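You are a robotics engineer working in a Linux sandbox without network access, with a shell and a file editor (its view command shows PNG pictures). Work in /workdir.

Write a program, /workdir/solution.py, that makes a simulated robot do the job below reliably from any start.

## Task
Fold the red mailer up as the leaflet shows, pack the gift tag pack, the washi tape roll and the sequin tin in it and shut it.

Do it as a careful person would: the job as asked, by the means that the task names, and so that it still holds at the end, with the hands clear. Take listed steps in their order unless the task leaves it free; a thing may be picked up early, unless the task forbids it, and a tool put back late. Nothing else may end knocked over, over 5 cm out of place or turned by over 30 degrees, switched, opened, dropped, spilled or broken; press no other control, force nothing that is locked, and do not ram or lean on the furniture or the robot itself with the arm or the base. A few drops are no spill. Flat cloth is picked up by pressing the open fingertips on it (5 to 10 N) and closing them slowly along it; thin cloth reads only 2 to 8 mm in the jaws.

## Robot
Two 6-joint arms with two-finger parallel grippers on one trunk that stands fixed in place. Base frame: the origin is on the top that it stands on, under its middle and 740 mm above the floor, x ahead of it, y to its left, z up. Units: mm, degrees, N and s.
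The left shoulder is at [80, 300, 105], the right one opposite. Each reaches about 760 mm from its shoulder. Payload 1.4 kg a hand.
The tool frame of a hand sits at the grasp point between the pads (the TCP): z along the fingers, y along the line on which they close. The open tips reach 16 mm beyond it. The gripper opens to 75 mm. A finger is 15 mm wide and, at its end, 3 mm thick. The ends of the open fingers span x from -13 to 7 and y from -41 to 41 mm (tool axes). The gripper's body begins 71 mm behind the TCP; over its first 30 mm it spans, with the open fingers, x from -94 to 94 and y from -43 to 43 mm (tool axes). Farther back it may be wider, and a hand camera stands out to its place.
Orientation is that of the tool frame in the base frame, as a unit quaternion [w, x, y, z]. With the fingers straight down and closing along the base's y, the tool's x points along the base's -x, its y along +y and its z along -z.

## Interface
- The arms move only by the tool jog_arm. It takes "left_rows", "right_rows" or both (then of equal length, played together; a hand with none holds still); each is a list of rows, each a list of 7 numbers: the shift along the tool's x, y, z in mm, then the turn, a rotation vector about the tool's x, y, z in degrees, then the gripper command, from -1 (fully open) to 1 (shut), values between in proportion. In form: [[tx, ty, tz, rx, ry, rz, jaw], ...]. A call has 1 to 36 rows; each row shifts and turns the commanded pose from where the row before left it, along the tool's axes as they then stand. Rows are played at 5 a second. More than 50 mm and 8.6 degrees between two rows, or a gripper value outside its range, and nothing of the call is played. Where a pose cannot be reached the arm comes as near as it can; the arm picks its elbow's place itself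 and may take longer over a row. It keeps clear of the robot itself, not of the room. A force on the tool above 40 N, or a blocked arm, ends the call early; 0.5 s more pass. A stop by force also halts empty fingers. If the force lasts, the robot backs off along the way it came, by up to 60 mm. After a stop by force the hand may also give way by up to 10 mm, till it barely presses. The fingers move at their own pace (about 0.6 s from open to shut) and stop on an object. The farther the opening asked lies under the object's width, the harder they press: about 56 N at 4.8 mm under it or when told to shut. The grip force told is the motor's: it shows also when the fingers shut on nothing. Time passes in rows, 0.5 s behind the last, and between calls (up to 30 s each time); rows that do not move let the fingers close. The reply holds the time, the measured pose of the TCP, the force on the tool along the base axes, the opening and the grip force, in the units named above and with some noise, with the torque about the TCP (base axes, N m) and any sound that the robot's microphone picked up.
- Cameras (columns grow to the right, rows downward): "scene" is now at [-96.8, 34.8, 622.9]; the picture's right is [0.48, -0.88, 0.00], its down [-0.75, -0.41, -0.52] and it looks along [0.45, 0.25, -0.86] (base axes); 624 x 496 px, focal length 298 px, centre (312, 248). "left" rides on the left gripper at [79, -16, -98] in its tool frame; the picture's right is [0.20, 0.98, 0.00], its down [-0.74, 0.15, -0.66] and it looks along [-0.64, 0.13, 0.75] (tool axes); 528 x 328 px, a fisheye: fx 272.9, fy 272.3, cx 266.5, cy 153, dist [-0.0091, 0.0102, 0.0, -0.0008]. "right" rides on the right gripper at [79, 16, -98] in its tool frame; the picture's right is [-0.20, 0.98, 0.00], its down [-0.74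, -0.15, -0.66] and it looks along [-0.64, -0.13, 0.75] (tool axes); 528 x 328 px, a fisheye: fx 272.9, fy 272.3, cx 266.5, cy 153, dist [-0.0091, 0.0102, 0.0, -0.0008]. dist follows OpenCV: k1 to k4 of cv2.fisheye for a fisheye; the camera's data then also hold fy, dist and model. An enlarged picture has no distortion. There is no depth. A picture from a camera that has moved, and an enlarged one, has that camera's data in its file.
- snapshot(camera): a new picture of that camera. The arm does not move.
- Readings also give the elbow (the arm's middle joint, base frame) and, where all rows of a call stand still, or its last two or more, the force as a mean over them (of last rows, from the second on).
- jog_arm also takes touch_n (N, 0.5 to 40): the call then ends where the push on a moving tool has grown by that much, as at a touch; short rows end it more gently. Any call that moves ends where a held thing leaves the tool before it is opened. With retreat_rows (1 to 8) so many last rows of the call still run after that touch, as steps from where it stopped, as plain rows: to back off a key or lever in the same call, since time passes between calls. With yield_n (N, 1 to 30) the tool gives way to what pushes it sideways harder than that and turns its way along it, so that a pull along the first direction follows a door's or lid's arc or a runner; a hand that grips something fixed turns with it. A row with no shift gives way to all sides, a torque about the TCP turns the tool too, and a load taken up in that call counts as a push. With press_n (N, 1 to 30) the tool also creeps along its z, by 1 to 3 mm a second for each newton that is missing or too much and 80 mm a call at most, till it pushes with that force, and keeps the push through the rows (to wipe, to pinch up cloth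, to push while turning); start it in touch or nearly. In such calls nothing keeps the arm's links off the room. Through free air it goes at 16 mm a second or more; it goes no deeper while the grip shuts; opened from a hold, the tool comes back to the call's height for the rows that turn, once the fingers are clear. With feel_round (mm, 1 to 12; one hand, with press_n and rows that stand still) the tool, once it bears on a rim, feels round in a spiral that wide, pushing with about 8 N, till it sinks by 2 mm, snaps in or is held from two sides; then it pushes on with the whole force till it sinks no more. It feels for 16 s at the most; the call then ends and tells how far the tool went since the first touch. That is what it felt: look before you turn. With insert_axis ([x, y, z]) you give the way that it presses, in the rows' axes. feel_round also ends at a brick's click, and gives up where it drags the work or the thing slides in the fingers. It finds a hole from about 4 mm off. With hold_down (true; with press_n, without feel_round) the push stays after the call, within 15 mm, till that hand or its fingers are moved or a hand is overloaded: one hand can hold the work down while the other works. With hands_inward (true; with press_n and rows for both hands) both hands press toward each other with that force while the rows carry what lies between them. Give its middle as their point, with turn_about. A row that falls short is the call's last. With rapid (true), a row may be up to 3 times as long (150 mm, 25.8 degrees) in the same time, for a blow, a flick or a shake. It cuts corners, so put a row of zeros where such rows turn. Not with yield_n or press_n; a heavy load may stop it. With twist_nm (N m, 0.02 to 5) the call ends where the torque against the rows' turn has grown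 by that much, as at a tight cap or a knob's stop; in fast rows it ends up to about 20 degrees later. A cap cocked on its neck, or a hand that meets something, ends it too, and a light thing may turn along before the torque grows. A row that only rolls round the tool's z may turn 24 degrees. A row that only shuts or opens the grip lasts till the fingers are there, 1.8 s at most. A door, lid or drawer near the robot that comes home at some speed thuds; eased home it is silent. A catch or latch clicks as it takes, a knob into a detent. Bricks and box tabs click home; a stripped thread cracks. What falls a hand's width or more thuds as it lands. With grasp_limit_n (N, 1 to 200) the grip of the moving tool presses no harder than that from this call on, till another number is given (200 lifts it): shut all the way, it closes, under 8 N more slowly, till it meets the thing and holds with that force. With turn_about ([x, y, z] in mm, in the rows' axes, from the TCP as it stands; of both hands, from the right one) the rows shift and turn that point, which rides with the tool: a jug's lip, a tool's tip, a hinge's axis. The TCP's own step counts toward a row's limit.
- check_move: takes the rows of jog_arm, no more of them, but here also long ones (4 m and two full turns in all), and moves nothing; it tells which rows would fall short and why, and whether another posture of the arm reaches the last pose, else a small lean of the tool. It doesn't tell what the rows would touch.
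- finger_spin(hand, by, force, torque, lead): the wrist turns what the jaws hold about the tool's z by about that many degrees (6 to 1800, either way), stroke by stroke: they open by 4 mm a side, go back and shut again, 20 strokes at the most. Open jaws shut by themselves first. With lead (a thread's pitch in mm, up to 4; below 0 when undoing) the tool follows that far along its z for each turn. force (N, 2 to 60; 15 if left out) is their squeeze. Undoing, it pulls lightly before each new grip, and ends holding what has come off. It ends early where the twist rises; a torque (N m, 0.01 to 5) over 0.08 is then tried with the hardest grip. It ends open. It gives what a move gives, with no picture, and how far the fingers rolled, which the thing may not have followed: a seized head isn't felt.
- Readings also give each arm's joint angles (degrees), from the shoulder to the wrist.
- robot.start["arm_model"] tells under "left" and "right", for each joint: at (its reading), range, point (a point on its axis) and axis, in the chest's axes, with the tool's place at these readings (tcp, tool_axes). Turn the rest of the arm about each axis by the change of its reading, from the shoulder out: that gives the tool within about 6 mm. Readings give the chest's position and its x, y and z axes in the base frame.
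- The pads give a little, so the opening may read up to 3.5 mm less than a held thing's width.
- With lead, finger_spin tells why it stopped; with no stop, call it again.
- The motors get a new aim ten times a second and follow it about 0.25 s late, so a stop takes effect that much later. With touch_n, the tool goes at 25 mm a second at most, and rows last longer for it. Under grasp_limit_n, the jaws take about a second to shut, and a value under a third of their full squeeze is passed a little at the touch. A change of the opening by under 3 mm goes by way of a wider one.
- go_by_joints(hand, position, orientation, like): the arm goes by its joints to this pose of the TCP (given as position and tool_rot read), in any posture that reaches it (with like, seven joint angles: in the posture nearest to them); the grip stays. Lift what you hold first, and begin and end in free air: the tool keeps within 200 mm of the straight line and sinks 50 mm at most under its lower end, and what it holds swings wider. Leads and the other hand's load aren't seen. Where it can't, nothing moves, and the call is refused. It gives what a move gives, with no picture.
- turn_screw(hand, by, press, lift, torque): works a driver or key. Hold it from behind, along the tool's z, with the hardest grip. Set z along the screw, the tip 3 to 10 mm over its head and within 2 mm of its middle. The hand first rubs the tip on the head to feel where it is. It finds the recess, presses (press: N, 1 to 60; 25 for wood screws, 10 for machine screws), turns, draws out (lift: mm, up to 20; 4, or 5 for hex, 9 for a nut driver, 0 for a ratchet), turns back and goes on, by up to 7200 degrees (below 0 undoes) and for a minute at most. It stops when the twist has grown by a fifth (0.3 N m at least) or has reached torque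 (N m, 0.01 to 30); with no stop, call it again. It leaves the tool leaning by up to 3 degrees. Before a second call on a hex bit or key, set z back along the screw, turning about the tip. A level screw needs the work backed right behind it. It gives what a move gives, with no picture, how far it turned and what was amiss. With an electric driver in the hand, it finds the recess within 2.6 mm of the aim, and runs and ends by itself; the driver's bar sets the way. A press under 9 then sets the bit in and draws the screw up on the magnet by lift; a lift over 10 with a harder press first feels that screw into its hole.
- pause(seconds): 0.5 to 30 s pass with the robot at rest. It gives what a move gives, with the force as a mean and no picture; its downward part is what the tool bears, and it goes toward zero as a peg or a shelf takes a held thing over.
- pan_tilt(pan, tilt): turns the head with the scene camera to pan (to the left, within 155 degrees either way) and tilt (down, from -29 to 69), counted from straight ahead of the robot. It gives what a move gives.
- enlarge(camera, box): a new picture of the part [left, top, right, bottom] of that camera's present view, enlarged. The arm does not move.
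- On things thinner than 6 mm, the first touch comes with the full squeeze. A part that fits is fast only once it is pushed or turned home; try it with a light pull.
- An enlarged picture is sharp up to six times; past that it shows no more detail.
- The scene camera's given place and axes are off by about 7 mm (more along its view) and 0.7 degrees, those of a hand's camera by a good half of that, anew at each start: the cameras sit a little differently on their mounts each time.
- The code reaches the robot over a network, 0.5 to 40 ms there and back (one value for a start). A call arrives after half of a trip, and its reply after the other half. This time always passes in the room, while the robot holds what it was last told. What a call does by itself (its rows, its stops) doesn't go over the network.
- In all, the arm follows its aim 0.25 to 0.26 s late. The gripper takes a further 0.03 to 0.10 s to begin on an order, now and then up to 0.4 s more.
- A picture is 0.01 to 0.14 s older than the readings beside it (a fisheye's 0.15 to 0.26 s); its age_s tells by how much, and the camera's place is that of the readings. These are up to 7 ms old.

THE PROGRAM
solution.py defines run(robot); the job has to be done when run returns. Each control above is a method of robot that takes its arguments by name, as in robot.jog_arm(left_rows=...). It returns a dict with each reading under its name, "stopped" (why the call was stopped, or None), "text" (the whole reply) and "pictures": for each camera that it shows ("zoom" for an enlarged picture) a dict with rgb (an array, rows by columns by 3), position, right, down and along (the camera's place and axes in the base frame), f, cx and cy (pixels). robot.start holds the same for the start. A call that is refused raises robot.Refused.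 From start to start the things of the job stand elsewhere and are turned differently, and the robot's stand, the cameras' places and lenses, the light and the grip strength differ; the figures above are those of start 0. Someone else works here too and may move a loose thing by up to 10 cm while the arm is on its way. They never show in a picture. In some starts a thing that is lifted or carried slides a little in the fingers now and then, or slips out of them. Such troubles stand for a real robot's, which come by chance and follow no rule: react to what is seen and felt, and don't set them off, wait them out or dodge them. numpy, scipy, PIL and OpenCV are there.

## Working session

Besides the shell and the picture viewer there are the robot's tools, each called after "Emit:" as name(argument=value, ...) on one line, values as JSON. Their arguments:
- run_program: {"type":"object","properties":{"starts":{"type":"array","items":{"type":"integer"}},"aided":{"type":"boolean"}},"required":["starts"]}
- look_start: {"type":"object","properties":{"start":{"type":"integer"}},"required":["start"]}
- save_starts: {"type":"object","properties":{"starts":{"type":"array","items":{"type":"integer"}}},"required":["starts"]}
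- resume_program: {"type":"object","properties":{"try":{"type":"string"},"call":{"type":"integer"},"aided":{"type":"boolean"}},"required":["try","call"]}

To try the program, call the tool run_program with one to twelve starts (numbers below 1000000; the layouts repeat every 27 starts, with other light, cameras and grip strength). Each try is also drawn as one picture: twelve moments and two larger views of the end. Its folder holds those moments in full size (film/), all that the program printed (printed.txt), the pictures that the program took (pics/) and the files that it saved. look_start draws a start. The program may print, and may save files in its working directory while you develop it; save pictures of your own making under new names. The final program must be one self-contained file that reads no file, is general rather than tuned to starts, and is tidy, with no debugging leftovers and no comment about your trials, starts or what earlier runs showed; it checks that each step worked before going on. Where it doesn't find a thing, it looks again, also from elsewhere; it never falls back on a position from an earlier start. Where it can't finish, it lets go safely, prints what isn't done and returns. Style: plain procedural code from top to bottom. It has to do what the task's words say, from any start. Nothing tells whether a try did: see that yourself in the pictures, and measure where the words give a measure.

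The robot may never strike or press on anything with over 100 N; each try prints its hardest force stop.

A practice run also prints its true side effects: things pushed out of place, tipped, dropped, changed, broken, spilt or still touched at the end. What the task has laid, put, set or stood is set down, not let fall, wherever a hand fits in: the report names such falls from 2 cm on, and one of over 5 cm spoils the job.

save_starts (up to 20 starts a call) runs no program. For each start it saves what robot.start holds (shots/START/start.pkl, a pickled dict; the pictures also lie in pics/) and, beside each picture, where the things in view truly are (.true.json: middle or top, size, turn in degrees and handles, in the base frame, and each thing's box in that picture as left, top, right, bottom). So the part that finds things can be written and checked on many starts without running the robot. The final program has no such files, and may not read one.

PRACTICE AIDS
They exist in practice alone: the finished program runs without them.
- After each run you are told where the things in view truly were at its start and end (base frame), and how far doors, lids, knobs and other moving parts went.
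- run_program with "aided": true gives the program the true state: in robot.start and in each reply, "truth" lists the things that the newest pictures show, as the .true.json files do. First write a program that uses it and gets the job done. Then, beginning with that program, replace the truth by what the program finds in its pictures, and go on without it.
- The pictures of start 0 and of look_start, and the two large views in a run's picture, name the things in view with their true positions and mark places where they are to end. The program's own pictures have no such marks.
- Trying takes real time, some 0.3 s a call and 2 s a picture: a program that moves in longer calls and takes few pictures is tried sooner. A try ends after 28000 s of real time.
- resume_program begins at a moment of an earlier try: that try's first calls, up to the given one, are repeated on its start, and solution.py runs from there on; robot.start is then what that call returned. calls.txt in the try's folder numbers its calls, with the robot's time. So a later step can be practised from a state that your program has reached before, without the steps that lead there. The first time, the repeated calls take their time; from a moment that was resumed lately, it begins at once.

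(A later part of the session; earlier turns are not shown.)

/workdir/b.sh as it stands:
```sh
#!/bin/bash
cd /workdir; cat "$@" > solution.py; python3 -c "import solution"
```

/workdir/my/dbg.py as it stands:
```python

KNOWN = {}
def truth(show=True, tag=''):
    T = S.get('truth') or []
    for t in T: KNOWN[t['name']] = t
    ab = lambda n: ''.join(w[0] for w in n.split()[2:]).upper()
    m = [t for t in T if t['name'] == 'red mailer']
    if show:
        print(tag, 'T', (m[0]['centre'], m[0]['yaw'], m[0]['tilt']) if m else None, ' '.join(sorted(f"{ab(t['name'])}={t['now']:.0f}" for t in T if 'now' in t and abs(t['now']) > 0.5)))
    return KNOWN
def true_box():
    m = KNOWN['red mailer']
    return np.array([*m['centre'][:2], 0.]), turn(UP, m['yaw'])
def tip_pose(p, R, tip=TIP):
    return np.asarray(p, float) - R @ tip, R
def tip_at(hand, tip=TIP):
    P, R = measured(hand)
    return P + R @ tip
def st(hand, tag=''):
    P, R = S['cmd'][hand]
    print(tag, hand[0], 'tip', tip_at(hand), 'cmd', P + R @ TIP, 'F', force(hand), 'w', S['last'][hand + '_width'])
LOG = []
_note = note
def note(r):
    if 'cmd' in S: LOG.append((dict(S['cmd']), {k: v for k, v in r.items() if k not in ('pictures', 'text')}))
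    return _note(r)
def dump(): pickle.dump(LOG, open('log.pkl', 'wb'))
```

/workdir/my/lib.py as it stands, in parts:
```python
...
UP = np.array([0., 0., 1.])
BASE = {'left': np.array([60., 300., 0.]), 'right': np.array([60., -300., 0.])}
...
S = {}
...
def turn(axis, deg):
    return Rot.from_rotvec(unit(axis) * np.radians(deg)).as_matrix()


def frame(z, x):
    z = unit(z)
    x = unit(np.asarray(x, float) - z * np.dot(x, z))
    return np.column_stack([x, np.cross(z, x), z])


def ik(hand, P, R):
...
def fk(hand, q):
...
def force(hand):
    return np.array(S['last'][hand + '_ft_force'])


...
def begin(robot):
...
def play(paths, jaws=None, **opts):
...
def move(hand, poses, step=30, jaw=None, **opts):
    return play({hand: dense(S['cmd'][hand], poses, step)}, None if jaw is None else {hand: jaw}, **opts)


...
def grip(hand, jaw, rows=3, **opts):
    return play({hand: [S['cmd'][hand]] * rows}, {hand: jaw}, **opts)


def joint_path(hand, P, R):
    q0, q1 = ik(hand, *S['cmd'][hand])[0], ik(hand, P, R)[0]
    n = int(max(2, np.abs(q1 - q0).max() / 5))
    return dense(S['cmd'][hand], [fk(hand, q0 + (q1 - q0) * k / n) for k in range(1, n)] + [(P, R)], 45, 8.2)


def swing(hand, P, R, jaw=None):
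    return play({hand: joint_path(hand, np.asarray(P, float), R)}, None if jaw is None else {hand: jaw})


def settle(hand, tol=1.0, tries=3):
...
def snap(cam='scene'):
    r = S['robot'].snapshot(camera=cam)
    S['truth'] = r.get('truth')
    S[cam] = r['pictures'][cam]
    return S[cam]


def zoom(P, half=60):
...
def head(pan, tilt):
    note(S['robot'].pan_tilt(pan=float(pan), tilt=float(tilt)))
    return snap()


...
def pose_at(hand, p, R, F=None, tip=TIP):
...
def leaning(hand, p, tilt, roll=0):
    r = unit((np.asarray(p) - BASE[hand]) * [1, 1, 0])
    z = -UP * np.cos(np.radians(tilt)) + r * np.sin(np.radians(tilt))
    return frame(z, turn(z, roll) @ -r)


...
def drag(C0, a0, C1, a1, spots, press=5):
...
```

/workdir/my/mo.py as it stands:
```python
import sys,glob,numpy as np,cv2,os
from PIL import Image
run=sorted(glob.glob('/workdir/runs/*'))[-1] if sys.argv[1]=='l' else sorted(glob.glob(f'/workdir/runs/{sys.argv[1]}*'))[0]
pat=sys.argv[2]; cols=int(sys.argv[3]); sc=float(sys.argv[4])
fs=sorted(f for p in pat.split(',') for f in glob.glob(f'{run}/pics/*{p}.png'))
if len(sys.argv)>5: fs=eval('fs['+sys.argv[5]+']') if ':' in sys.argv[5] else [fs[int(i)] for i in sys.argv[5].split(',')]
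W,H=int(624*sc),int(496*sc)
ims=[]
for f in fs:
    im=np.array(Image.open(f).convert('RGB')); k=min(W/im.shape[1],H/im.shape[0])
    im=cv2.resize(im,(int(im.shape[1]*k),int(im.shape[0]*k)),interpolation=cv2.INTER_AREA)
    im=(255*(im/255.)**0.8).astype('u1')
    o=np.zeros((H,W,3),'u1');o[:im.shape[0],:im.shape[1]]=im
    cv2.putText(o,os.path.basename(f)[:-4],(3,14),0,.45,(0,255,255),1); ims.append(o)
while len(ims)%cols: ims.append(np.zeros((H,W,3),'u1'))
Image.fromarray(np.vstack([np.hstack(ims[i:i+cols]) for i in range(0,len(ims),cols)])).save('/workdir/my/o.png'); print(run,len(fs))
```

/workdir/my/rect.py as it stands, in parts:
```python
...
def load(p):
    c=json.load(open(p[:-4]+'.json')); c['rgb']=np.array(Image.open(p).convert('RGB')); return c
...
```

Emit:
run_program(starts=[22], aided=true)

```text
start 22: the program ran to its end; ended at 25 s after 13 calls; force stops 0; side effects: none; picture: runs/010_start22/film.png
truly, at the start (base frame, mm): red mailer middle [305.0, 182.0, 2.0], turned 116.0 degrees; gift tag pack middle [425.0, 554.0, 14.0], turned -115.0 degrees; red mailer inside top [302.0, 180.0, 3.0], turned 116.0 degrees; washi tape roll middle [345.0, 596.0, 14.0], turned -118.0 degrees; sequin tin middle [265.0, 638.0, 14.0], turned -118.0 degrees; red mailer right inner wall middle [216.0, 363.0, 2.0], turned to 0.0 degrees (shut 90.0, open 0.0); small kit board middle [345.0, 596.0, 3.0], turned -118.0 degrees; red mailer right wall top middle [231.0, 332.0, 2.0], turned to 0.0 degrees (shut 90.0, open 0.0); red mailer right outer wall middle [247.0, 300.0, 2.0], turned to 0.0 degrees (shut 90.0, open 0.0); red mailer right front ear middle [334.0, 333.0, 2.0], turned to -0.0 degrees (shut 90.0, open 0.0); red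 mailer left inner wall middle [395.0, 1.0, 2.0], turned to 0.0 degrees (shut 90.0, open 0.0); red mailer right back ear middle [168.0, 251.0, 2.0], turned to 0.0 degrees (shut 90.0, open 0.0); red mailer left wall top middle [379.0, 33.0, 2.0], turned to 0.0 degrees (shut 90.0, open 0.0); red mailer left back ear middle [277.0, 31.0, 2.0], turned to 0.0 degrees (shut 90.0, open 0.0); mailer leaflet middle [-141.0, 314.0, 133.0], turned 86.0 degrees; red mailer right lid wing middle [88.0, 199.0, 2.0], turned to 0.0 degrees (shut 90.0, open 0.0)
truly, at the end (base frame, mm): red mailer middle [312.0, 173.0, 2.0], turned 116.0 degrees; gift tag pack middle [425.0, 554.0, 14.0], turned -115.0 degrees; red mailer inside top [308.0, 171.0, 3.0], turned 116.0 degrees; washi tape roll middle [345.0, 596.0, 14.0], turned -118.0 degrees; sequin tin middle [265.0, 638.0, 14.0], turned -118.0 degrees; red mailer back wall middle [227.0, 132.0, 2.0], turned to 0.0 degrees (shut 90.0, open 0.0); red mailer left back ear middle [282.0, 22.0, 2.0], turned to 0.0 degrees (shut 90.0, open 0.0); red mailer left outer wall middle [369.0, 55.0, 2.0], turned to 0.0 degrees (shut 90.0, open 0.0); red mailer lid middle [144.0, 91.0, 2.0], turned to -0.0 degrees (shut 90.0, open 0.0); red mailer front wall middle [396.0, 214.0, 2.0], turned to 0.0 degrees (shut 90.0, open 0.0); red mailer left wall top middle [385.0, 23.0, 2.0], turned to 0.0 degrees (shut 90.0, open 0.0); red mailer left lid wing middle [192.0, -9.0, 2.0], turned to 0.0 degrees (shut 90.0, open 0.0); red mailer right back ear middle [174.0, 242.0, 2.0], turned to 0.0 degrees (shut 90.0, open 0.0); red mailer right outer wall middle [254.0, 291.0, 2.0], turned to 0.0 degrees (shut 90.0, open 0.0); red mailer left front ear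 middle [449.0, 104.0, 2.0], turned to -0.0 degrees (shut 90.0, open 0.0); red mailer left inner wall middle [400.0, -9.0, 2.0], turned to 0.0 degrees (shut 90.0, open 0.0)
truly, parts that move: red mailer right inner wall turns from 90 (shut) to 0 (open) degrees: 0 at the start, 0 to 0 on the way, 0 at the end; red mailer right wall top turns from 90 (shut) to 0 (open) degrees: 0 at the start, 0 to 0 on the way, -0 at the end; red mailer right outer wall turns from 90 (shut) to 0 (open) degrees: 0 at the start, 0 to 0 on the way, 0 at the end; red mailer right front ear turns from 90 (shut) to 0 (open) degrees: -0 at the start, -0 to -0 on the way, -0 at the end; red mailer left inner wall turns from 90 (shut) to 0 (open) degrees: 0 at the start, 0 to 0 on the way, 0 at the end; red mailer right back ear turns from 90 (shut) to 0 (open) degrees: 0 at the start, 0 to 0 on the way, 0 at the end; red mailer left wall top turns from 90 (shut) to 0 (open) degrees: 0 at the start, 0 to 0 on the way, 0 at the end; red mailer left back ear turns from 90 (shut) to 0 (open) degrees: 0 at the start, 0 to 0 on the way, 0 at the end
 T ([305.0, 182.0, 2.0], 116.0, 0) 
STOP None [('left hand out of reach, approached as far as the arm can', "row 3 (row 3: the arm would meet the robot's body; short by 7.0 mm and 0.0 degrees)")]
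STOP None [('left hand out of reach, approached as far as the arm can', "row 1 (row 1: the arm would meet the robot's body; short by 9.0 mm and 0.0 degrees)")]
 T ([311.0, 173.0, 2.0], 116.0, 0) 
STOP None [('left hand out of reach, approached as far as the arm can', 'row 3 (row 3: the arm would meet the other arm; short by 9.0 mm and 2.0 degrees)'), ('right hand out of reach, approached as far as the arm can', 'row 3 (row 3: the arm would meet the other arm; short by 20.0 mm and 1.0 degrees)')]
STOP stopped in row 1 (left hand): the arm was blocked (arm near the other arm); the commanded pose is now the measured one []
STOP stopped in row 1 (left hand): the arm was blocked (arm near the other arm); the commanded pose is now the measured one []
 T ([312.0, 173.0, 2.0], 116.0, 0)
```

```bash
cd /workdir; tail -3 $(ls -d runs/* | tail -1)/calls.txt; python3 my/mo.py l scene 2 0.8 -2:
```

```text
11 18.4 s jog_arm
12 24.9 s jog_arm
13 24.9 s snapshot
/workdir/runs/010_start22 2
```

View /workdir/my/o.png

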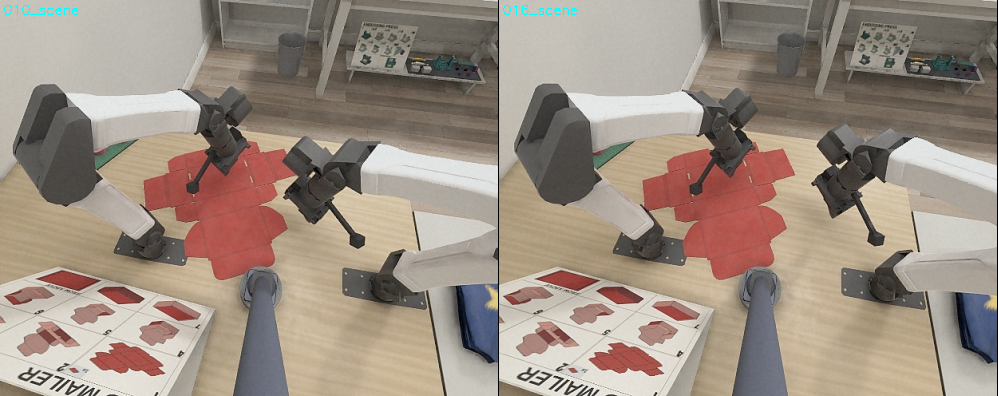

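```bash
cd /workdir; cat > my/e5.py <<'E'
def rows_of(hand,path):
    P0,R0=S['cmd'][hand]; out=[]
    for P,R in path:
        out.append([*map(float, R0.T @ (P - P0)), *map(float, Rot.from_matrix(R0.T @ R).as_rotvec(degrees=True)), float(S['jaw'][hand])]); P0,R0=P,R
    return out
def run(robot):
    begin(robot)
    rng=np.random.default_rng(0); data=[]
    play({h:joint_path(h,*pose_at(h,[350,s*300,100],leaning(h,[350,s*300,100],20))) for h,s in (('left',1),('right',-1))},{'left':1,'right':1})
    while len(data)<330:
        mode=['arm','arm','own','pole'][len(data)%4]
        if len(data)==220: play({h:[S['cmd'][h]]*4 for h in BASE},{'left':-1,'right':-1})
        paths={}
        c=np.array([rng.uniform(180,350),rng.uniform(-40,40),0])
        for h,s in (('left',1),('right',-1)):
            z=np.array([0,0,rng.uniform(5,110)])
            if mode=='arm':
                b=c+z+np.r_[rng.uniform(-40,40),0,0]; a=b+[rng.uniform(-60,60),s*170,0]
            elif h=='right': a=b=np.array([350,-300,100.])
            elif mode=='own':
                d=turn(UP,rng.uniform(-100,100))[:,0]; a=BASE[h]+300*d+z; b=BASE[h]+60*d+z
            else:
                b=np.array([-20,20,0])+z; a=b+turn(UP,rng.uniform(0,30))[:,0]*280
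            R=leaning(h,a,rng.uniform(-15,60),rng.uniform(-110,110))
            R=turn((a-BASE[h])*[1,1,0],rng.uniform(-35,35))@R
            if h=='right' and mode!='arm': R=leaning(h,a,20)
            A=pose_at(h,a,R); q0,q1=ik(h,*S['cmd'][h])[0],ik(h,*A)[0]
            paths[h]=[fk(h,q0+(q1-q0)*k/5) for k in range(1,6)]+[pose_at(h,a+(b-a)*k/30,R) for k in range(31)]
        if min(ik(h,*p)[1] for h in paths for p in paths[h][4:25])<4: continue
        try: r=robot.check_move(**{h+'_rows':rows_of(h,paths[h]) for h in paths})
        except robot.Refused as e: print(e); continue
        data.append((mode,paths,r['text'],dict(S['jaw'])))
        if len(data)<3: print(r['text'][:600])
    pickle.dump(data,open('cm.pkl','wb'))
E
./b.sh my/lib.py my/dbg.py my/e5.py
```

```text
(no output)
```

Emit:
run_program(starts=[12])

```text
start 12: the program ran to its end; ended at 15 s after 333 calls; force stops 0; side effects: none; picture: runs/011_start12/film.png
truly, at the start (base frame, mm): red mailer middle [140.0, -163.0, 2.0], turned -30.0 degrees; gift tag pack middle [418.0, -184.0, 14.0], turned 35.0 degrees; red mailer inside top [142.0, -160.0, 3.0], turned -30.0 degrees; washi tape roll middle [465.0, -260.0, 14.0], turned 32.0 degrees; sequin tin middle [513.0, -337.0, 14.0], turned 32.0 degrees; small kit board middle [465.0, -260.0, 3.0], turned 32.0 degrees; red mailer right inner wall middle [316.0, -264.0, 2.0], turned to 0.0 degrees (shut 90.0, open 0.0); red mailer right wall top middle [285.0, -246.0, 2.0], turned to 0.0 degrees (shut 90.0, open 0.0); red mailer right outer wall middle [254.0, -228.0, 2.0], turned to 0.0 degrees (shut 90.0, open 0.0); red mailer right back ear middle [293.0, -144.0, 2.0], turned to 0.0 degrees (shut 90.0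, open 0.0); red mailer right front ear middle [201.0, -305.0, 2.0], turned to -0.0 degrees (shut 90.0, open 0.0); mailer leaflet middle [490.0, 124.0, 133.0], turned -48.0 degrees; red mailer right lid wing middle [330.0, -56.0, 2.0], turned to 0.0 degrees (shut 90.0, open 0.0); red mailer tuck flap middle [277.0, 76.0, 2.0], turned to -0.0 degrees (shut 90.0, open 0.0); red mailer back wall middle [187.0, -82.0, 2.0], turned to -0.0 degrees (shut 90.0, open 0.0); red mailer front wall middle [94.0, -245.0, 2.0], turned to 0.0 degrees (shut 90.0, open 0.0)
truly, at the end (base frame, mm): red mailer middle [140.0, -163.0, 2.0], turned -30.0 degrees; gift tag pack middle [418.0, -184.0, 14.0], turned 35.0 degrees; red mailer inside top [142.0, -160.0, 3.0], turned -30.0 degrees; washi tape roll middle [465.0, -260.0, 14.0], turned 32.0 degrees; sequin tin middle [513.0, -337.0, 14.0], turned 32.0 degrees; red mailer right inner wall middle [316.0, -264.0, 2.0], turned to 0.0 degrees (shut 90.0, open 0.0); red mailer right wall top middle [285.0, -246.0, 2.0], turned to 0.0 degrees (shut 90.0, open 0.0); red mailer right outer wall middle [254.0, -228.0, 2.0], turned to 0.0 degrees (shut 90.0, open 0.0); small kit board middle [465.0, -260.0, 3.0], turned 32.0 degrees; red mailer right front ear middle [201.0, -305.0, 2.0], turned to -0.0 degrees (shut 90.0, open 0.0); red mailer right back ear middle [293.0, -144.0, 2.0], turned to 0.0 degrees (shut 90.0, open 0.0); mailer leaflet middle [525.0, 116.0, 133.0], turned -53.0 degrees; red mailer tuck flap middle [277.0, 76.0, 2.0], turned to -0.0 degrees (shut 90.0, open 0.0); red mailer right lid wing middle [330.0, -56.0, 2.0], turned to 0.0 degrees (shut 90.0, open 0.0); red mailer front wall middle [94.0, -245.0, 2.0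], turned to 0.0 degrees (shut 90.0, open 0.0); red mailer back wall middle [187.0, -82.0, 2.0], turned to -0.0 degrees (shut 90.0, open 0.0)
truly, parts that move: red mailer right inner wall turns from 90 (shut) to 0 (open) degrees: 0 at the start, 0 to 0 on the way, 0 at the end; red mailer right wall top turns from 90 (shut) to 0 (open) degrees: 0 at the start, 0 to 0 on the way, 0 at the end; red mailer right outer wall turns from 90 (shut) to 0 (open) degrees: 0 at the start, 0 to 0 on the way, 0 at the end; red mailer right back ear turns from 90 (shut) to 0 (open) degrees: 0 at the start, 0 to 0 on the way, 0 at the end; red mailer right front ear turns from 90 (shut) to 0 (open) degrees: -0 at the start, -0 to -0 on the way, -0 at the end; red mailer right lid wing turns from 90 (shut) to 0 (open) degrees: 0 at the start, 0 to 0 on the way, 0 at the end; red mailer tuck flap turns from 90 (shut) to 0 (open) degrees: -0 at the start, -0 to -0 on the way, -0 at the end; red mailer back wall turns from 90 (shut) to 0 (open) degrees: -0 at the start, -0 to -0 on the way, -0 at the end
right hand would fall short: row 31, 32, 33, 34, 35, 36 (row 31: joint 6 at its end (1 is at the shoulder); short by 8.0 mm and 0.0 degrees; no clear posture reaches the last pose from here; it does with the tool turned by [0.0, 12.0, 9.0] degrees about the base axes)
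left hand would fall short: row 5, 31 (row 5: the arm would meet the robot's body; short by 16.0 mm and 5.0 degrees; another posture of the arm reaches the last pose)
```

```bash
cd /workdir; cat > my/cm.py <<'E'
import sys,glob,re;sys.path.insert(0,'/workdir/my')
from lib import *
import collections
D=pickle.load(open(glob.glob('/workdir/runs/011*/**/cm.pkl',recursive=True)[0],'rb'))
def skeleton(hand,P,R):
    az,sh,el,wr,side,roll=np.radians(ik(hand,P,R)[0])
    r=np.array([np.cos(az),np.sin(az),0]); along=lambda a:r*np.sin(a)+UP*np.cos(a)
    s=BASE[hand]+20*r+105*UP; e=s+264*along(sh); j=e+252.2*along(sh+el-np.radians(13.76)); w=j+74*along(sh+el+wr)
    cam=P+R@[79,-16 if hand=='left' else 16,-98]
    x0=along(sh+el+wr+np.pi/2)
    return dict(base=(BASE[hand],BASE[hand]+105*UP),upper=(s,e),fore=(e,j),wrist=(j,w),m5=(w,w-55*x0),motor=(w,w+80*R[:,2]),body=(P+R@[-75,0,-72],P+R@[-15,0,-72]),fing=(P+R@[-30,0,-50],P+R@[0,0,10]),cam=(cam,cam),stalk=(P+R@[-20,0,-118],cam))
def segd(a,b):
    t=np.linspace(0,1,12)[:,None]; A=a[0]+(a[1]-a[0])*t; d=b[1]-b[0]
    s=np.clip((A-b[0])@d/max(d@d,1e-9),0,1)[:,None]
    return np.linalg.norm(A-b[0]-s*d,axis=1).min()
if __name__=='__main__':
  out=collections.defaultdict(list)
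  for mode,paths,text,jaw in D:
    ev=[(int(m[1]),m[2],float(m[3]),m[0]) for m in re.findall(r'(left|right) hand would fall short: [^(]*\((row) (\d+): ([^;]*); short by ([\d.]+)',text) for m in [(m[0],m[2],m[3],m[4])]]
    if not ev: continue
    k,why,short,h=min(ev)
    if k<8 or 'meet' not in why: continue
    f=min(short/ max(np.linalg.norm(paths[h][k-1][0]-paths[h][k-2][0]),1),1)
    sk={g:skeleton(g,paths[g][k-1][0]*(1-f)+paths[g][k-2][0]*f,paths[g][k-1][1]) for g in paths}
    if 'other' in why:
        d={(a,b):segd(sk['left'][a],sk['right'][b]) for a in sk['left'] for b in sk['right']}
    else:
        d={(a,b):segd(sk[h][a],sk[h][b]) for a in ['body','fing','cam','motor','stalk'] for b in ['base','upper']}
        d.update({(a,'pole'):segd(sk[h][a],(np.array([-20,0,0.]),np.array([-70,0,600.]))) for a in sk[h]})
    rad=dict(base=45,upper=35,fore=35,wrist=35,m5=30,motor=32,body=45,fing=20,cam=18,stalk=6,pole=25)
    b=min(d,key=lambda p:d[p]-rad[p[0]]-rad[p[1]])
    out[(why[14:],tuple(sorted(b)),jaw['left'])].append(round(d[b]-rad[b[0]]-rad[b[1]]))
  for k in sorted(out): print(k,sorted(out[k]))
  print(collections.Counter(re.findall(r'row \d+: ([^;]*);',' '.join(d[2] for d in D))))
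E
python3 my/cm.py
```

```text
('meet the other arm', ('body', 'body'), -1) [-36, -36, -16, 2]
('meet the other arm', ('body', 'body'), 1) [-49, -44, -15, -13, -4]
('meet the other arm', ('body', 'cam'), -1) [-18]
('meet the other arm', ('body', 'cam'), 1) [-39, -23, -22, -8]
('meet the other arm', ('body', 'm5'), -1) [6, 18]
('meet the other arm', ('body', 'm5'), 1) [5, 28, 29, 41]
('meet the other arm', ('body', 'motor'), 1) [-11]
('meet the other arm', ('body', 'stalk'), 1) [-40, -15]
('meet the other arm', ('body', 'wrist'), -1) [1]
('meet the other arm', ('body', 'wrist'), 1) [-8, 5]
('meet the other arm', ('cam', 'fing'), -1) [-13]
('meet the other arm', ('m5', 'm5'), -1) [23, 36]
("meet the robot's body", ('base', 'body'), -1) [17]
("meet the robot's body", ('base', 'cam'), -1) [25, 58, 65, 71]
("meet the robot's body", ('base', 'cam'), 1) [16, 25, 31, 54, 71]
("meet the robot's body", ('base', 'fing'), 1) [9]
("meet the robot's body", ('body', 'pole'), -1) [-28, -14, 18, 23, 27, 29, 34, 38, 42, 48, 51, 54]
("meet the robot's body", ('body', 'pole'), 1) [-21, -18, -18, -16, -14, -13, -11, -10, -7, -3, 0, 1, 12, 15, 20, 25, 25, 29, 31]
("meet the robot's body", ('body', 'upper'), -1) [24, 26, 27, 32, 33, 34, 37, 53, 66]
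("meet the robot's body", ('body', 'upper'), 1) [3, 3, 4, 4, 5, 5, 6, 6, 7, 9, 9, 9, 9, 10, 10, 11, 12, 15, 26]
("meet the robot's body", ('cam', 'pole'), -1) [-5, 7, 13, 17, 40]
("meet the robot's body", ('cam', 'pole'), 1) [-10, -4, 0, 6, 13, 18, 21, 29, 35]
("meet the robot's body", ('cam', 'upper'), -1) [-1, 11, 13, 13, 13, 16, 21, 22, 23, 23, 27]
("meet the robot's body", ('cam', 'upper'), 1) [-5, -2, 0, 1, 5, 5, 5, 5, 7, 9, 12, 13, 14, 15, 16, 17, 17, 17, 20, 27]
("meet the robot's body", ('fing', 'pole'), -1) [17]
("meet the robot's body", ('fing', 'pole'), 1) [11, 14, 19, 19, 25, 26, 30, 31, 31, 34, 37, 39, 39]
("meet the robot's body", ('fing', 'upper'), 1) [5, 10]
("meet the robot's body", ('m5', 'pole'), -1) [-16, -12, -12, 22, 28]
("meet the robot's body", ('m5', 'pole'), 1) [-20, -18, -12, -4, 0, 7, 8, 8, 9, 13, 14]
("meet the robot's body", ('motor', 'upper'), 1) [15]
("meet the robot's body", ('pole', 'wrist'), -1) [45]
("meet the robot's body", ('pole', 'wrist'), 1) [2, 22]
Counter({"the arm would meet the robot's body": 185, 'the arm would meet the other arm': 34, 'joint 6 at its end (1 is at the shoulder)': 8, 'joint 4 at its end (1 is at the shoulder)': 6, "the arm can't take that pose from this posture": 1})
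```

```bash
cd /workdir; python3 - <<'E'
import pickle,numpy as np
for s,(u,v) in [(22,(366,409)),(4,(376,418)),(23,(350,372)),(9,(367,387))]:
    c=pickle.load(open(f'shots/{s}/start.pkl','rb'))['pictures']['scene']
    d=c['along']+(u-c['cx'])/c['f']*c['right']+(v-c['cy'])/c['f']*c['down']
    print(c['position']+d*(10-c['position'][2])/d[2])
E
cat >> my/lib.py <<'E'


SPOTS = np.array([(x, y) for x in (-205, -130, -60, 0, 60, 130, 205) for y in (-35, 35)] + [(x, y) for x in (-120, -60, 0, 60, 120) for y in (-95, 92)]
                 + [(x, y) for x in (-60, 0, 60) for y in (150, 210, 275)] + [(-112, 190), (112, 190)], float)


def plan_drag(C0, a0, C1, a1):
    ts = np.linspace(0, 1, 21)
    track = np.array([(C0 + (C1 - C0) * t)[:2] + SPOTS @ turn(UP, a0 + (a1 - a0) * t)[:2, :2].T for t in ts])
    ok = {}
    for h in BASE:
        r = np.linalg.norm(track - BASE[h][:2], axis=2)
        ok[h] = (r > 225) & (r < 560) & (np.linalg.norm(track - [-10, 0], axis=2) > 150) & (track[..., 0] < 390)
    d = track[:, :, None] - track[:, None, :]
    good = ok['left'][:, :, None] & ok['right'][:, None, :] & (d[..., 1] > 90) & (np.linalg.norm(d, axis=3) > 170)
    run = np.cumprod(good, 0).sum(0)
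    i, j = np.unravel_index(np.argmax(run * 1000 + np.minimum(np.linalg.norm(d[0], axis=2), 330)), run.shape)
    t = ts[max(run[i, j] - 1, 0)]
    return C0 + (C1 - C0) * t, a0 + (a1 - a0) * t, {'left': SPOTS[i], 'right': SPOTS[j]}
E
cat > my/e4.py <<'E'
def run(robot):
    begin(robot)
    head(10,60); truth()
    for k in range(4):
        C,B=true_box(); a=KNOWN['red mailer']['yaw']
        if np.linalg.norm(C-[260,-50,0])<15 and abs(a)<4: break
        p=plan_drag(C,a,np.array([260,-50,0.]),0); print(p)
        drag(C,a,*p)
        snap(); truth()
    dump()
E
./b.sh my/lib.py my/dbg.py my/e4.py
```

```text
[19.26417703 12.08753268 10.        ]
[19.32566609  7.2041407  10.        ]
[ 3.85733204 10.28280317 10.        ]
[12.23081618 -4.56381849 10.        ]
```

Emit:
run_program(starts=[22], aided=true)

```text
start 22: the program ran to its end; ended at 52 s after 22 calls; force stops 0; side effects: none; picture: runs/012_start22/film.png
truly, at the start (base frame, mm): red mailer middle [305.0, 182.0, 2.0], turned 116.0 degrees; gift tag pack middle [425.0, 554.0, 14.0], turned -115.0 degrees; red mailer inside top [302.0, 180.0, 3.0], turned 116.0 degrees; washi tape roll middle [345.0, 596.0, 14.0], turned -118.0 degrees; sequin tin middle [265.0, 638.0, 14.0], turned -118.0 degrees; red mailer right inner wall middle [216.0, 363.0, 2.0], turned to 0.0 degrees (shut 90.0, open 0.0); small kit board middle [345.0, 596.0, 3.0], turned -118.0 degrees; red mailer right wall top middle [231.0, 332.0, 2.0], turned to 0.0 degrees (shut 90.0, open 0.0); red mailer right outer wall middle [247.0, 300.0, 2.0], turned to 0.0 degrees (shut 90.0, open 0.0); red mailer right front ear middle [334.0, 333.0, 2.0], turned to -0.0 degrees (shut 90.0, open 0.0); red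 mailer left inner wall middle [395.0, 1.0, 2.0], turned to 0.0 degrees (shut 90.0, open 0.0); red mailer right back ear middle [168.0, 251.0, 2.0], turned to 0.0 degrees (shut 90.0, open 0.0); red mailer left wall top middle [379.0, 33.0, 2.0], turned to 0.0 degrees (shut 90.0, open 0.0); red mailer left back ear middle [277.0, 31.0, 2.0], turned to 0.0 degrees (shut 90.0, open 0.0); mailer leaflet middle [-141.0, 314.0, 133.0], turned 86.0 degrees; red mailer right lid wing middle [88.0, 199.0, 2.0], turned to 0.0 degrees (shut 90.0, open 0.0)
truly, at the end (base frame, mm): red mailer middle [305.0, -51.0, 2.0], turned 29.0 degrees; gift tag pack middle [425.0, 554.0, 14.0], turned -115.0 degrees; red mailer inside top [303.0, -47.0, 3.0], turned 29.0 degrees; washi tape roll middle [345.0, 596.0, 14.0], turned -118.0 degrees; sequin tin middle [265.0, 638.0, 14.0], turned -118.0 degrees; red mailer left outer wall middle [190.0, -114.0, 2.0], turned to -0.0 degrees (shut 90.0, open 0.0); red mailer left wall top middle [159.0, -131.0, 2.0], turned to 0.0 degrees (shut 90.0, open 0.0); red mailer right lid wing middle [313.0, 167.0, 2.0], turned to 0.2 degrees (shut 90.0, open 0.0); red mailer right back ear middle [368.0, 89.0, 2.0], turned to 0.1 degrees (shut 90.0, open 0.0); red mailer left back ear middle [153.0, -28.0, 2.0], turned to 0.3 degrees (shut 90.0, open 0.0); red mailer back wall middle [260.0, 32.0, 2.0], turned to -0.0 degrees (shut 90.0, open 0.0); red mailer lid middle [216.0, 113.0, 2.0], turned to -0.0 degrees (shut 90.0, open 0.0); red mailer left inner wall middle [128.0, -148.0, 2.0], turned to 0.2 degrees (shut 90.0, open 0.0); red mailer left front ear middle [243.0, -191.0, 2.0], turned to 0.2 degrees (shut 90.0, open 0.0); red mailer right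 outer wall middle [420.0, 12.0, 2.0], turned to 0.0 degrees (shut 90.0, open 0.0); red mailer front wall middle [350.0, -133.0, 2.0], turned to 0.2 degrees (shut 90.0, open 0.0)
truly, parts that move: red mailer right inner wall turns from 90 (shut) to 0 (open) degrees: 0 at the start, 0 to 0 on the way, -0 at the end; red mailer right wall top turns from 90 (shut) to 0 (open) degrees: 0 at the start, 0 to 0 on the way, 0 at the end; red mailer right outer wall turns from 90 (shut) to 0 (open) degrees: 0 at the start, 0 to 0 on the way, 0 at the end; red mailer right front ear turns from 90 (shut) to 0 (open) degrees: -0 at the start, -0 to -0 on the way, 0 at the end; red mailer left inner wall turns from 90 (shut) to 0 (open) degrees: 0 at the start, 0 to 0.2 on the way, 0.2 at the end; red mailer right back ear turns from 90 (shut) to 0 (open) degrees: 0 at the start, 0 to 0.1 on the way, 0.1 at the end; red mailer left wall top turns from 90 (shut) to 0 (open) degrees: 0 at the start, -0.2 to 0.3 on the way, 0 at the end; red mailer left back ear turns from 90 (shut) to 0 (open) degrees: 0 at the start, 0 to 0.3 on the way, 0.3 at the end
 T ([305.0, 182.0, 2.0], 116.0, 0) 
(array([280.2,  54.4,   0. ]), np.float64(52.199999999999996), {'left': array([ 60., -35.]), 'right': array([-130.,   35.])})
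 T ([301.0, 79.0, 2.0], 78.0, 0) 
(array([260., -50.,   0.]), np.float64(0.0), {'left': array([ 0., 92.]), 'right': array([-130.,  -35.])})
STOP None [('left hand out of reach, approached as far as the arm can', 'row 3 (row 3: the arm would meet the other arm; short by 15.0 mm and 2.0 degrees)'), ('right hand out of reach, approached as far as the arm can', 'row 3 (row 3: the arm would meet the other arm; short by 11.0 mm and 2.0 degrees)')]
STOP None [('left hand out of reach, approached as far as the arm can', 'row 1 (row 1: the arm would meet the other arm; short by 8.0 mm and 1.0 degrees)')]
STOP None [('left hand out of reach, approached as far as the arm can', 'row 1 (row 1: the arm would meet the other arm; short by 11.0 mm and 1.0 degrees)')]
 T ([301.0, 79.0, 2.0], 78.0, 0) 
(array([260., -50.,   0.]), np.float64(0.0), {'left': array([ 0., 92.]), 'right': array([-130.,  -35.])})
STOP None [('right hand out of reach, approached as far as the arm can', 'row 3 (row 3: the arm would meet the other arm; short by 24.0 mm and 4.0 degrees)')]
 T ([318.0, 6.0, 2.0], 58.0, 0) 
(array([260., -50.,   0.]), np.float64(0.0), {'left': array([ 60., 150.]), 'right': array([-60., -35.])})
 T ([305.0, -51.0, 2.0], 29.0, 0)
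```

```bash
cd /workdir; tail -3 $(ls -d runs/* | tail -1)/calls.txt; python3 my/mo.py l scene 3 0.7 -3:
```

```text
20 48.8 s jog_arm
21 52.1 s jog_arm
22 52.2 s snapshot
/workdir/runs/012_start22 3
```

View /workdir/my/o.png

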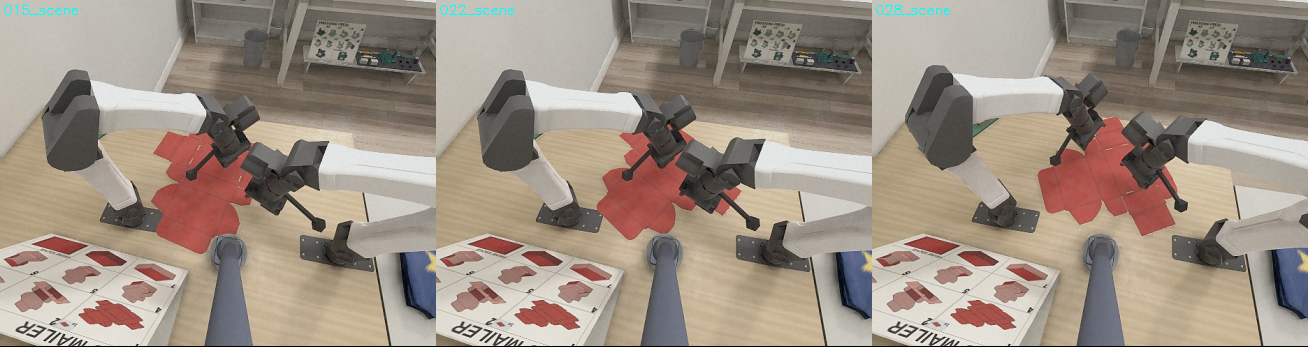

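```bash
cd /workdir; cat > my/e3.py <<'E'
def run(robot):
    begin(robot)
    snap(); truth()
    C,B=true_box(); ex,ey=B[:,0],B[:,1]
    R=frame(-UP*np.cos(.17)+ey*np.sin(.17),-ex)
    pad=np.array([-1,37.5*np.sign(R[:,1]@-ey),15])
    pt=lambda y,z,F=None:pose_at('right',C+30*ex+y*ey+z*UP,R,None if F is None else F[0]*ey+F[1]*UP,pad)
    swing('right',*pt(-140,70),jaw=-1)
    h=C+35*ey+30*ex
    Rl=leaning('left',h,50)
    swing('left',*pose_at('left',h+60*UP,Rl),jaw=1)
    move('left',[pose_at('left',h+15*UP,Rl),pose_at('left',h+3*UP,Rl,-12*UP)],step=6); st('left')
    def s(tag): 
        print(tag,B.T@(tip_at('right',pad)-C),'F',B.T@force('right'),end=' '); zoom(C-60*ey+30*UP,80); truth()
    move('right',[pt(-140,20)]); settle('right')
    move('right',[pt(-138,0,(0,-2))],step=4); s('down')
    move('right',[pt(-126,0,(5,-1))],step=3); s('in')
    for a in [10,25,45,60]:
        t=np.radians(a)
        move('right',[pt(-61.5-64*np.cos(t),62*np.sin(t)-a/6,(4*np.cos(t)+1.5*np.sin(t),1.5*np.cos(t)-2*np.sin(t)))],step=2); s(a)
    move('right',[pt(-65,40,(2,0))],step=4); s('push')
    move('right',[pt(-140,40)],step=6); s('rel')
    move('right',[pt(-140,10),pt(-100,10),pt(-80,25),pt(-45,40,(2,0))],step=6); s('push')
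    move('right',[pt(-140,40)],step=6); s('rel')
    move('right',[pt(-120,20),pt(-80,25),pt(-58,40),pt(-20,40,(2,0))],step=6); s('push')
    move('right',[pt(-140,40)],step=6); s('rel')
    robot.pause(seconds=20); s('wait')
    dump()
E
./b.sh my/lib.py my/dbg.py my/e3.py
```

```text
(no output)
```

Emit:
resume_program(try="012_start22", call=22, aided=true)

```text
start 22: the program ran to its end; ended at 124 s after 33 calls; force stops 0; side effects: parcel is still touched; picture: runs/013_start22/film.png
truly, at the start (base frame, mm): red mailer middle [305.0, 182.0, 2.0], turned 116.0 degrees; gift tag pack middle [425.0, 554.0, 14.0], turned -115.0 degrees; red mailer inside top [302.0, 180.0, 3.0], turned 116.0 degrees; washi tape roll middle [345.0, 596.0, 14.0], turned -118.0 degrees; sequin tin middle [265.0, 638.0, 14.0], turned -118.0 degrees; red mailer right inner wall middle [216.0, 363.0, 2.0], turned to 0.0 degrees (shut 90.0, open 0.0); small kit board middle [345.0, 596.0, 3.0], turned -118.0 degrees; red mailer right wall top middle [231.0, 332.0, 2.0], turned to 0.0 degrees (shut 90.0, open 0.0); red mailer right outer wall middle [247.0, 300.0, 2.0], turned to 0.0 degrees (shut 90.0, open 0.0); red mailer right front ear middle [334.0, 333.0, 2.0], turned to -0.0 degrees (shut 90.0, open 0.0); red mailer left inner wall middle [395.0, 1.0, 2.0], turned to 0.0 degrees (shut 90.0, open 0.0); red mailer right back ear middle [168.0, 251.0, 2.0], turned to 0.0 degrees (shut 90.0, open 0.0); red mailer left wall top middle [379.0, 33.0, 2.0], turned to 0.0 degrees (shut 90.0, open 0.0); red mailer left back ear middle [277.0, 31.0, 2.0], turned to 0.0 degrees (shut 90.0, open 0.0); mailer leaflet middle [-141.0, 314.0, 133.0], turned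 86.0 degrees; red mailer right lid wing middle [88.0, 199.0, 2.0], turned to 0.0 degrees (shut 90.0, open 0.0)
truly, at the end (base frame, mm): red mailer middle [305.0, -51.0, 2.0], turned 29.0 degrees; gift tag pack middle [425.0, 554.0, 14.0], turned -115.0 degrees; red mailer inside top [303.0, -47.0, 3.0], turned 29.0 degrees; washi tape roll middle [345.0, 596.0, 14.0], turned -118.0 degrees; sequin tin middle [265.0, 638.0, 14.0], turned -118.0 degrees; red mailer back wall middle [260.0, 32.0, 2.0], turned to 0.0 degrees (shut 90.0, open 0.0); red mailer front wall middle [350.0, -133.0, 2.0], turned to 0.8 degrees (shut 90.0, open 0.0); red mailer right back ear middle [368.0, 90.0, 2.0], turned to 0.1 degrees (shut 90.0, open 0.0); red mailer right front ear middle [457.0, -73.0, 2.0], turned to 0.1 degrees (shut 90.0, open 0.0); red mailer right outer wall middle [420.0, 12.0, 2.0], turned to 0.0 degrees (shut 90.0, open 0.0); red mailer lid middle [216.0, 113.0, 2.0], turned to -0.0 degrees (shut 90.0, open 0.0); red mailer right wall top middle [452.0, 30.0, 2.0], turned to -0.0 degrees (shut 90.0, open 0.0); red mailer left back ear middle [153.0, -28.0, 2.0], turned to 0.2 degrees (shut 90.0, open 0.0); red mailer left front ear middle [242.0, -191.0, 2.0], turned to 0.2 degrees (shut 90.0, open 0.0); red mailer right lid wing middle [313.0, 167.0, 2.0], turned to 0.2 degrees (shut 90.0, open 0.0); red mailer left outer wall middle [190.0, -114.0, 2.0], turned to 0.0 degrees (shut 90.0, open 0.0)
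truly, parts that move: red mailer right inner wall turns from 90 (shut) to 0 (open) degrees: 0 at the start, 0 to 0 on the way, 0 at the end; red mailer right wall top turns from 90 (shut) to 0 (open) degrees: 0 at the start, 0 to 0 on the way, -0 at the end; red mailer right outer wall turns from 90 (shut) to 0 (open) degrees: 0 at the start, 0 to 0 on the way, 0 at the end; red mailer right front ear turns from 90 (shut) to 0 (open) degrees: -0 at the start, -0 to 0.1 on the way, 0.1 at the end; red mailer left inner wall turns from 90 (shut) to 0 (open) degrees: 0 at the start, 0 to 0.2 on the way, 0.2 at the end; red mailer right back ear turns from 90 (shut) to 0 (open) degrees: 0 at the start, 0 to 0.1 on the way, 0.1 at the end; red mailer left wall top turns from 90 (shut) to 0 (open) degrees: 0 at the start, -0.2 to 0.3 on the way, 0 at the end; red mailer left back ear turns from 90 (shut) to 0 (open) degrees: 0 at the start, 0 to 0.3 on the way, 0.2 at the end
 T ([305.0, -51.0, 2.0], 29.0, 0) 
 l tip [312.5   1.1   2.5] cmd [262.6  56.3 -65. ] F [-0.2  0.9 12.3] w 0.0
down [  28.9 -139.4    0.1] F [-0.2  0.1  3.9]  T ([305.0, -51.0, 2.0], 29.0, 0) 
in [  29.1 -129.4    0.4] F [ 0.7 -4.4  4. ]  T ([305.0, -51.0, 2.0], 29.0, 0) 
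10 [  27.9 -122.7    1.1] F [-1.  -2.6 -1.7]  T ([305.0, -51.0, 2.0], 29.0, 0) 
25 [  25.2 -106.6   10.6] F [-0.1 -0.3 -0.8]  T ([305.0, -51.0, 2.0], 29.0, 0) FW=1
45 [ 24.2 -96.5  20.1] F [-0.6 -0.6 -1.1]  T ([305.0, -51.0, 2.0], 29.0, 0) FW=1
60 [ 24.8 -83.9  27. ] F [ 1.2 -0.3 -0.6]  T ([305.0, -51.0, 2.0], 29.0, 0) FW=1
push [ 24.4 -59.2  28.4] F [ 0.6 -0.7 -0.7]  T ([305.0, -51.0, 2.0], 29.0, 0) FW=1
rel [  26.3 -138.1   29.8] F [-1.4  0.4 -0.8]  T ([305.0, -51.0, 2.0], 29.0, 0) FW=1
push [ 28.1 -47.4  24.9] F [-4.  -2.5 -3.1]  T ([305.0, -51.0, 2.0], 29.0, 0) FW=1
rel [  29.8 -138.2   32.7] F [-3.2  0.3 -1.2]  T ([305.0, -51.0, 2.0], 29.0, 0) FW=1
push [ 31.1 -49.6  33.5] F [ -0.9 -10.6  -0.9]  T ([305.0, -51.0, 2.0], 29.0, 0) FW=1
rel [  27.2 -139.1   29.2] F [-1.9  0.6  0.1]  T ([305.0, -51.0, 2.0], 29.0, 0) FW=1
wait [  27.2 -139.1   29.2] F [-1.9  0.6  0.1]  T ([305.0, -51.0, 2.0], 29.0, 0) FW=1
```

```bash
cd /workdir; head -5 $(ls -d runs/* | tail -1)/printed.txt; python3 my/mo.py l zoom 5 0.42
```

```text
 T ([305.0, -51.0, 2.0], 29.0, 0) 
 l tip [312.5   1.1   2.5] cmd [262.6  56.3 -65. ] F [-0.2  0.9 12.3] w 0.0
down [  28.9 -139.4    0.1] F [-0.2  0.1  3.9]  T ([305.0, -51.0, 2.0], 29.0, 0) 
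in [  29.1 -129.4    0.4] F [ 0.7 -4.4  4. ]  T ([305.0, -51.0, 2.0], 29.0, 0) 
10 [  27.9 -122.7    1.1] F [-1.  -2.6 -1.7]  T ([305.0, -51.0, 2.0], 29.0, 0) 
/workdir/runs/013_start22 13
```

View /workdir/my/o.png

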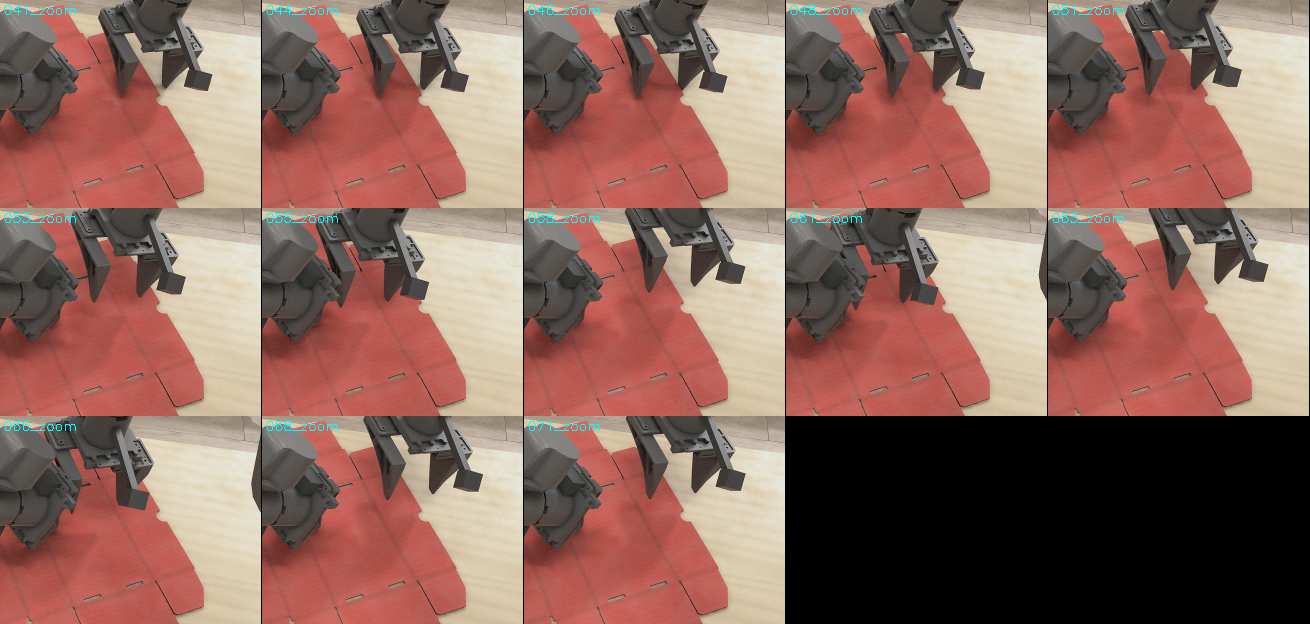

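```bash
cd /workdir; cat > my/e3.py <<'E'
def run(robot):
    begin(robot)
    snap(); truth()
    C,B=true_box(); ex,ey=B[:,0],B[:,1]
    R=frame(-UP*np.cos(.17)+ey*np.sin(.17),-ex)
    pad=np.array([-1,37.5*np.sign(R[:,1]@-ey),15])
    pt=lambda y,z,F=None:pose_at('right',C+30*ex+y*ey+z*UP,R,None if F is None else F[0]*ey+F[1]*UP,pad)
    swing('right',*pt(-140,70),jaw=-1)
    h=C+50*ey+30*ex
    Rl=leaning('left',h,50)
    swing('left',*pose_at('left',h+60*UP,Rl),jaw=1)
    move('left',[pose_at('left',h+15*UP,Rl),pose_at('left',h+3*UP,Rl,-18*UP)],step=6); st('left')
    def s(tag): 
        print(tag,B.T@(tip_at('right',pad)-C),'F',B.T@force('right'),end=' '); zoom(C-60*ey+30*UP,80); truth()
    move('right',[pt(-140,20)]); settle('right')
    move('right',[pt(-138,0,(0,-2))],step=4)
    move('right',[pt(-126,0,(10,-2))],step=3); s('in')
    for a,N,T in [(0,10,1),(4,10,3),(10,10,3),(25,8,2),(45,5,1),(60,4,0)]:
        t=np.radians(a)
        move('right',[pt(-61.5-64*np.cos(t),62*np.sin(t)-a/6,(N,T))],step=2); s(a)
    move('right',[pt(-65,40,(4,0))],step=4); s('push')
    move('right',[pt(-140,40)],step=6); s('rel')
    grip('right',1); pad=np.array([-1,0,15.])
    move('right',[pt(-140,10),pt(-100,10),pt(-80,25,(3,0)),pt(-45,40,(4,0))],step=6); s('push')
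    move('right',[pt(-140,40)],step=6); s('rel')
    move('right',[pt(-120,20),pt(-80,25),pt(-58,40,(3,0)),pt(-25,35,(4,0))],step=6); s('push')
    move('right',[pt(-140,40)],step=6); s('rel')
    robot.pause(seconds=20); s('wait')
    dump()
E
./b.sh my/lib.py my/dbg.py my/e3.py
```

```text
(no output)
```

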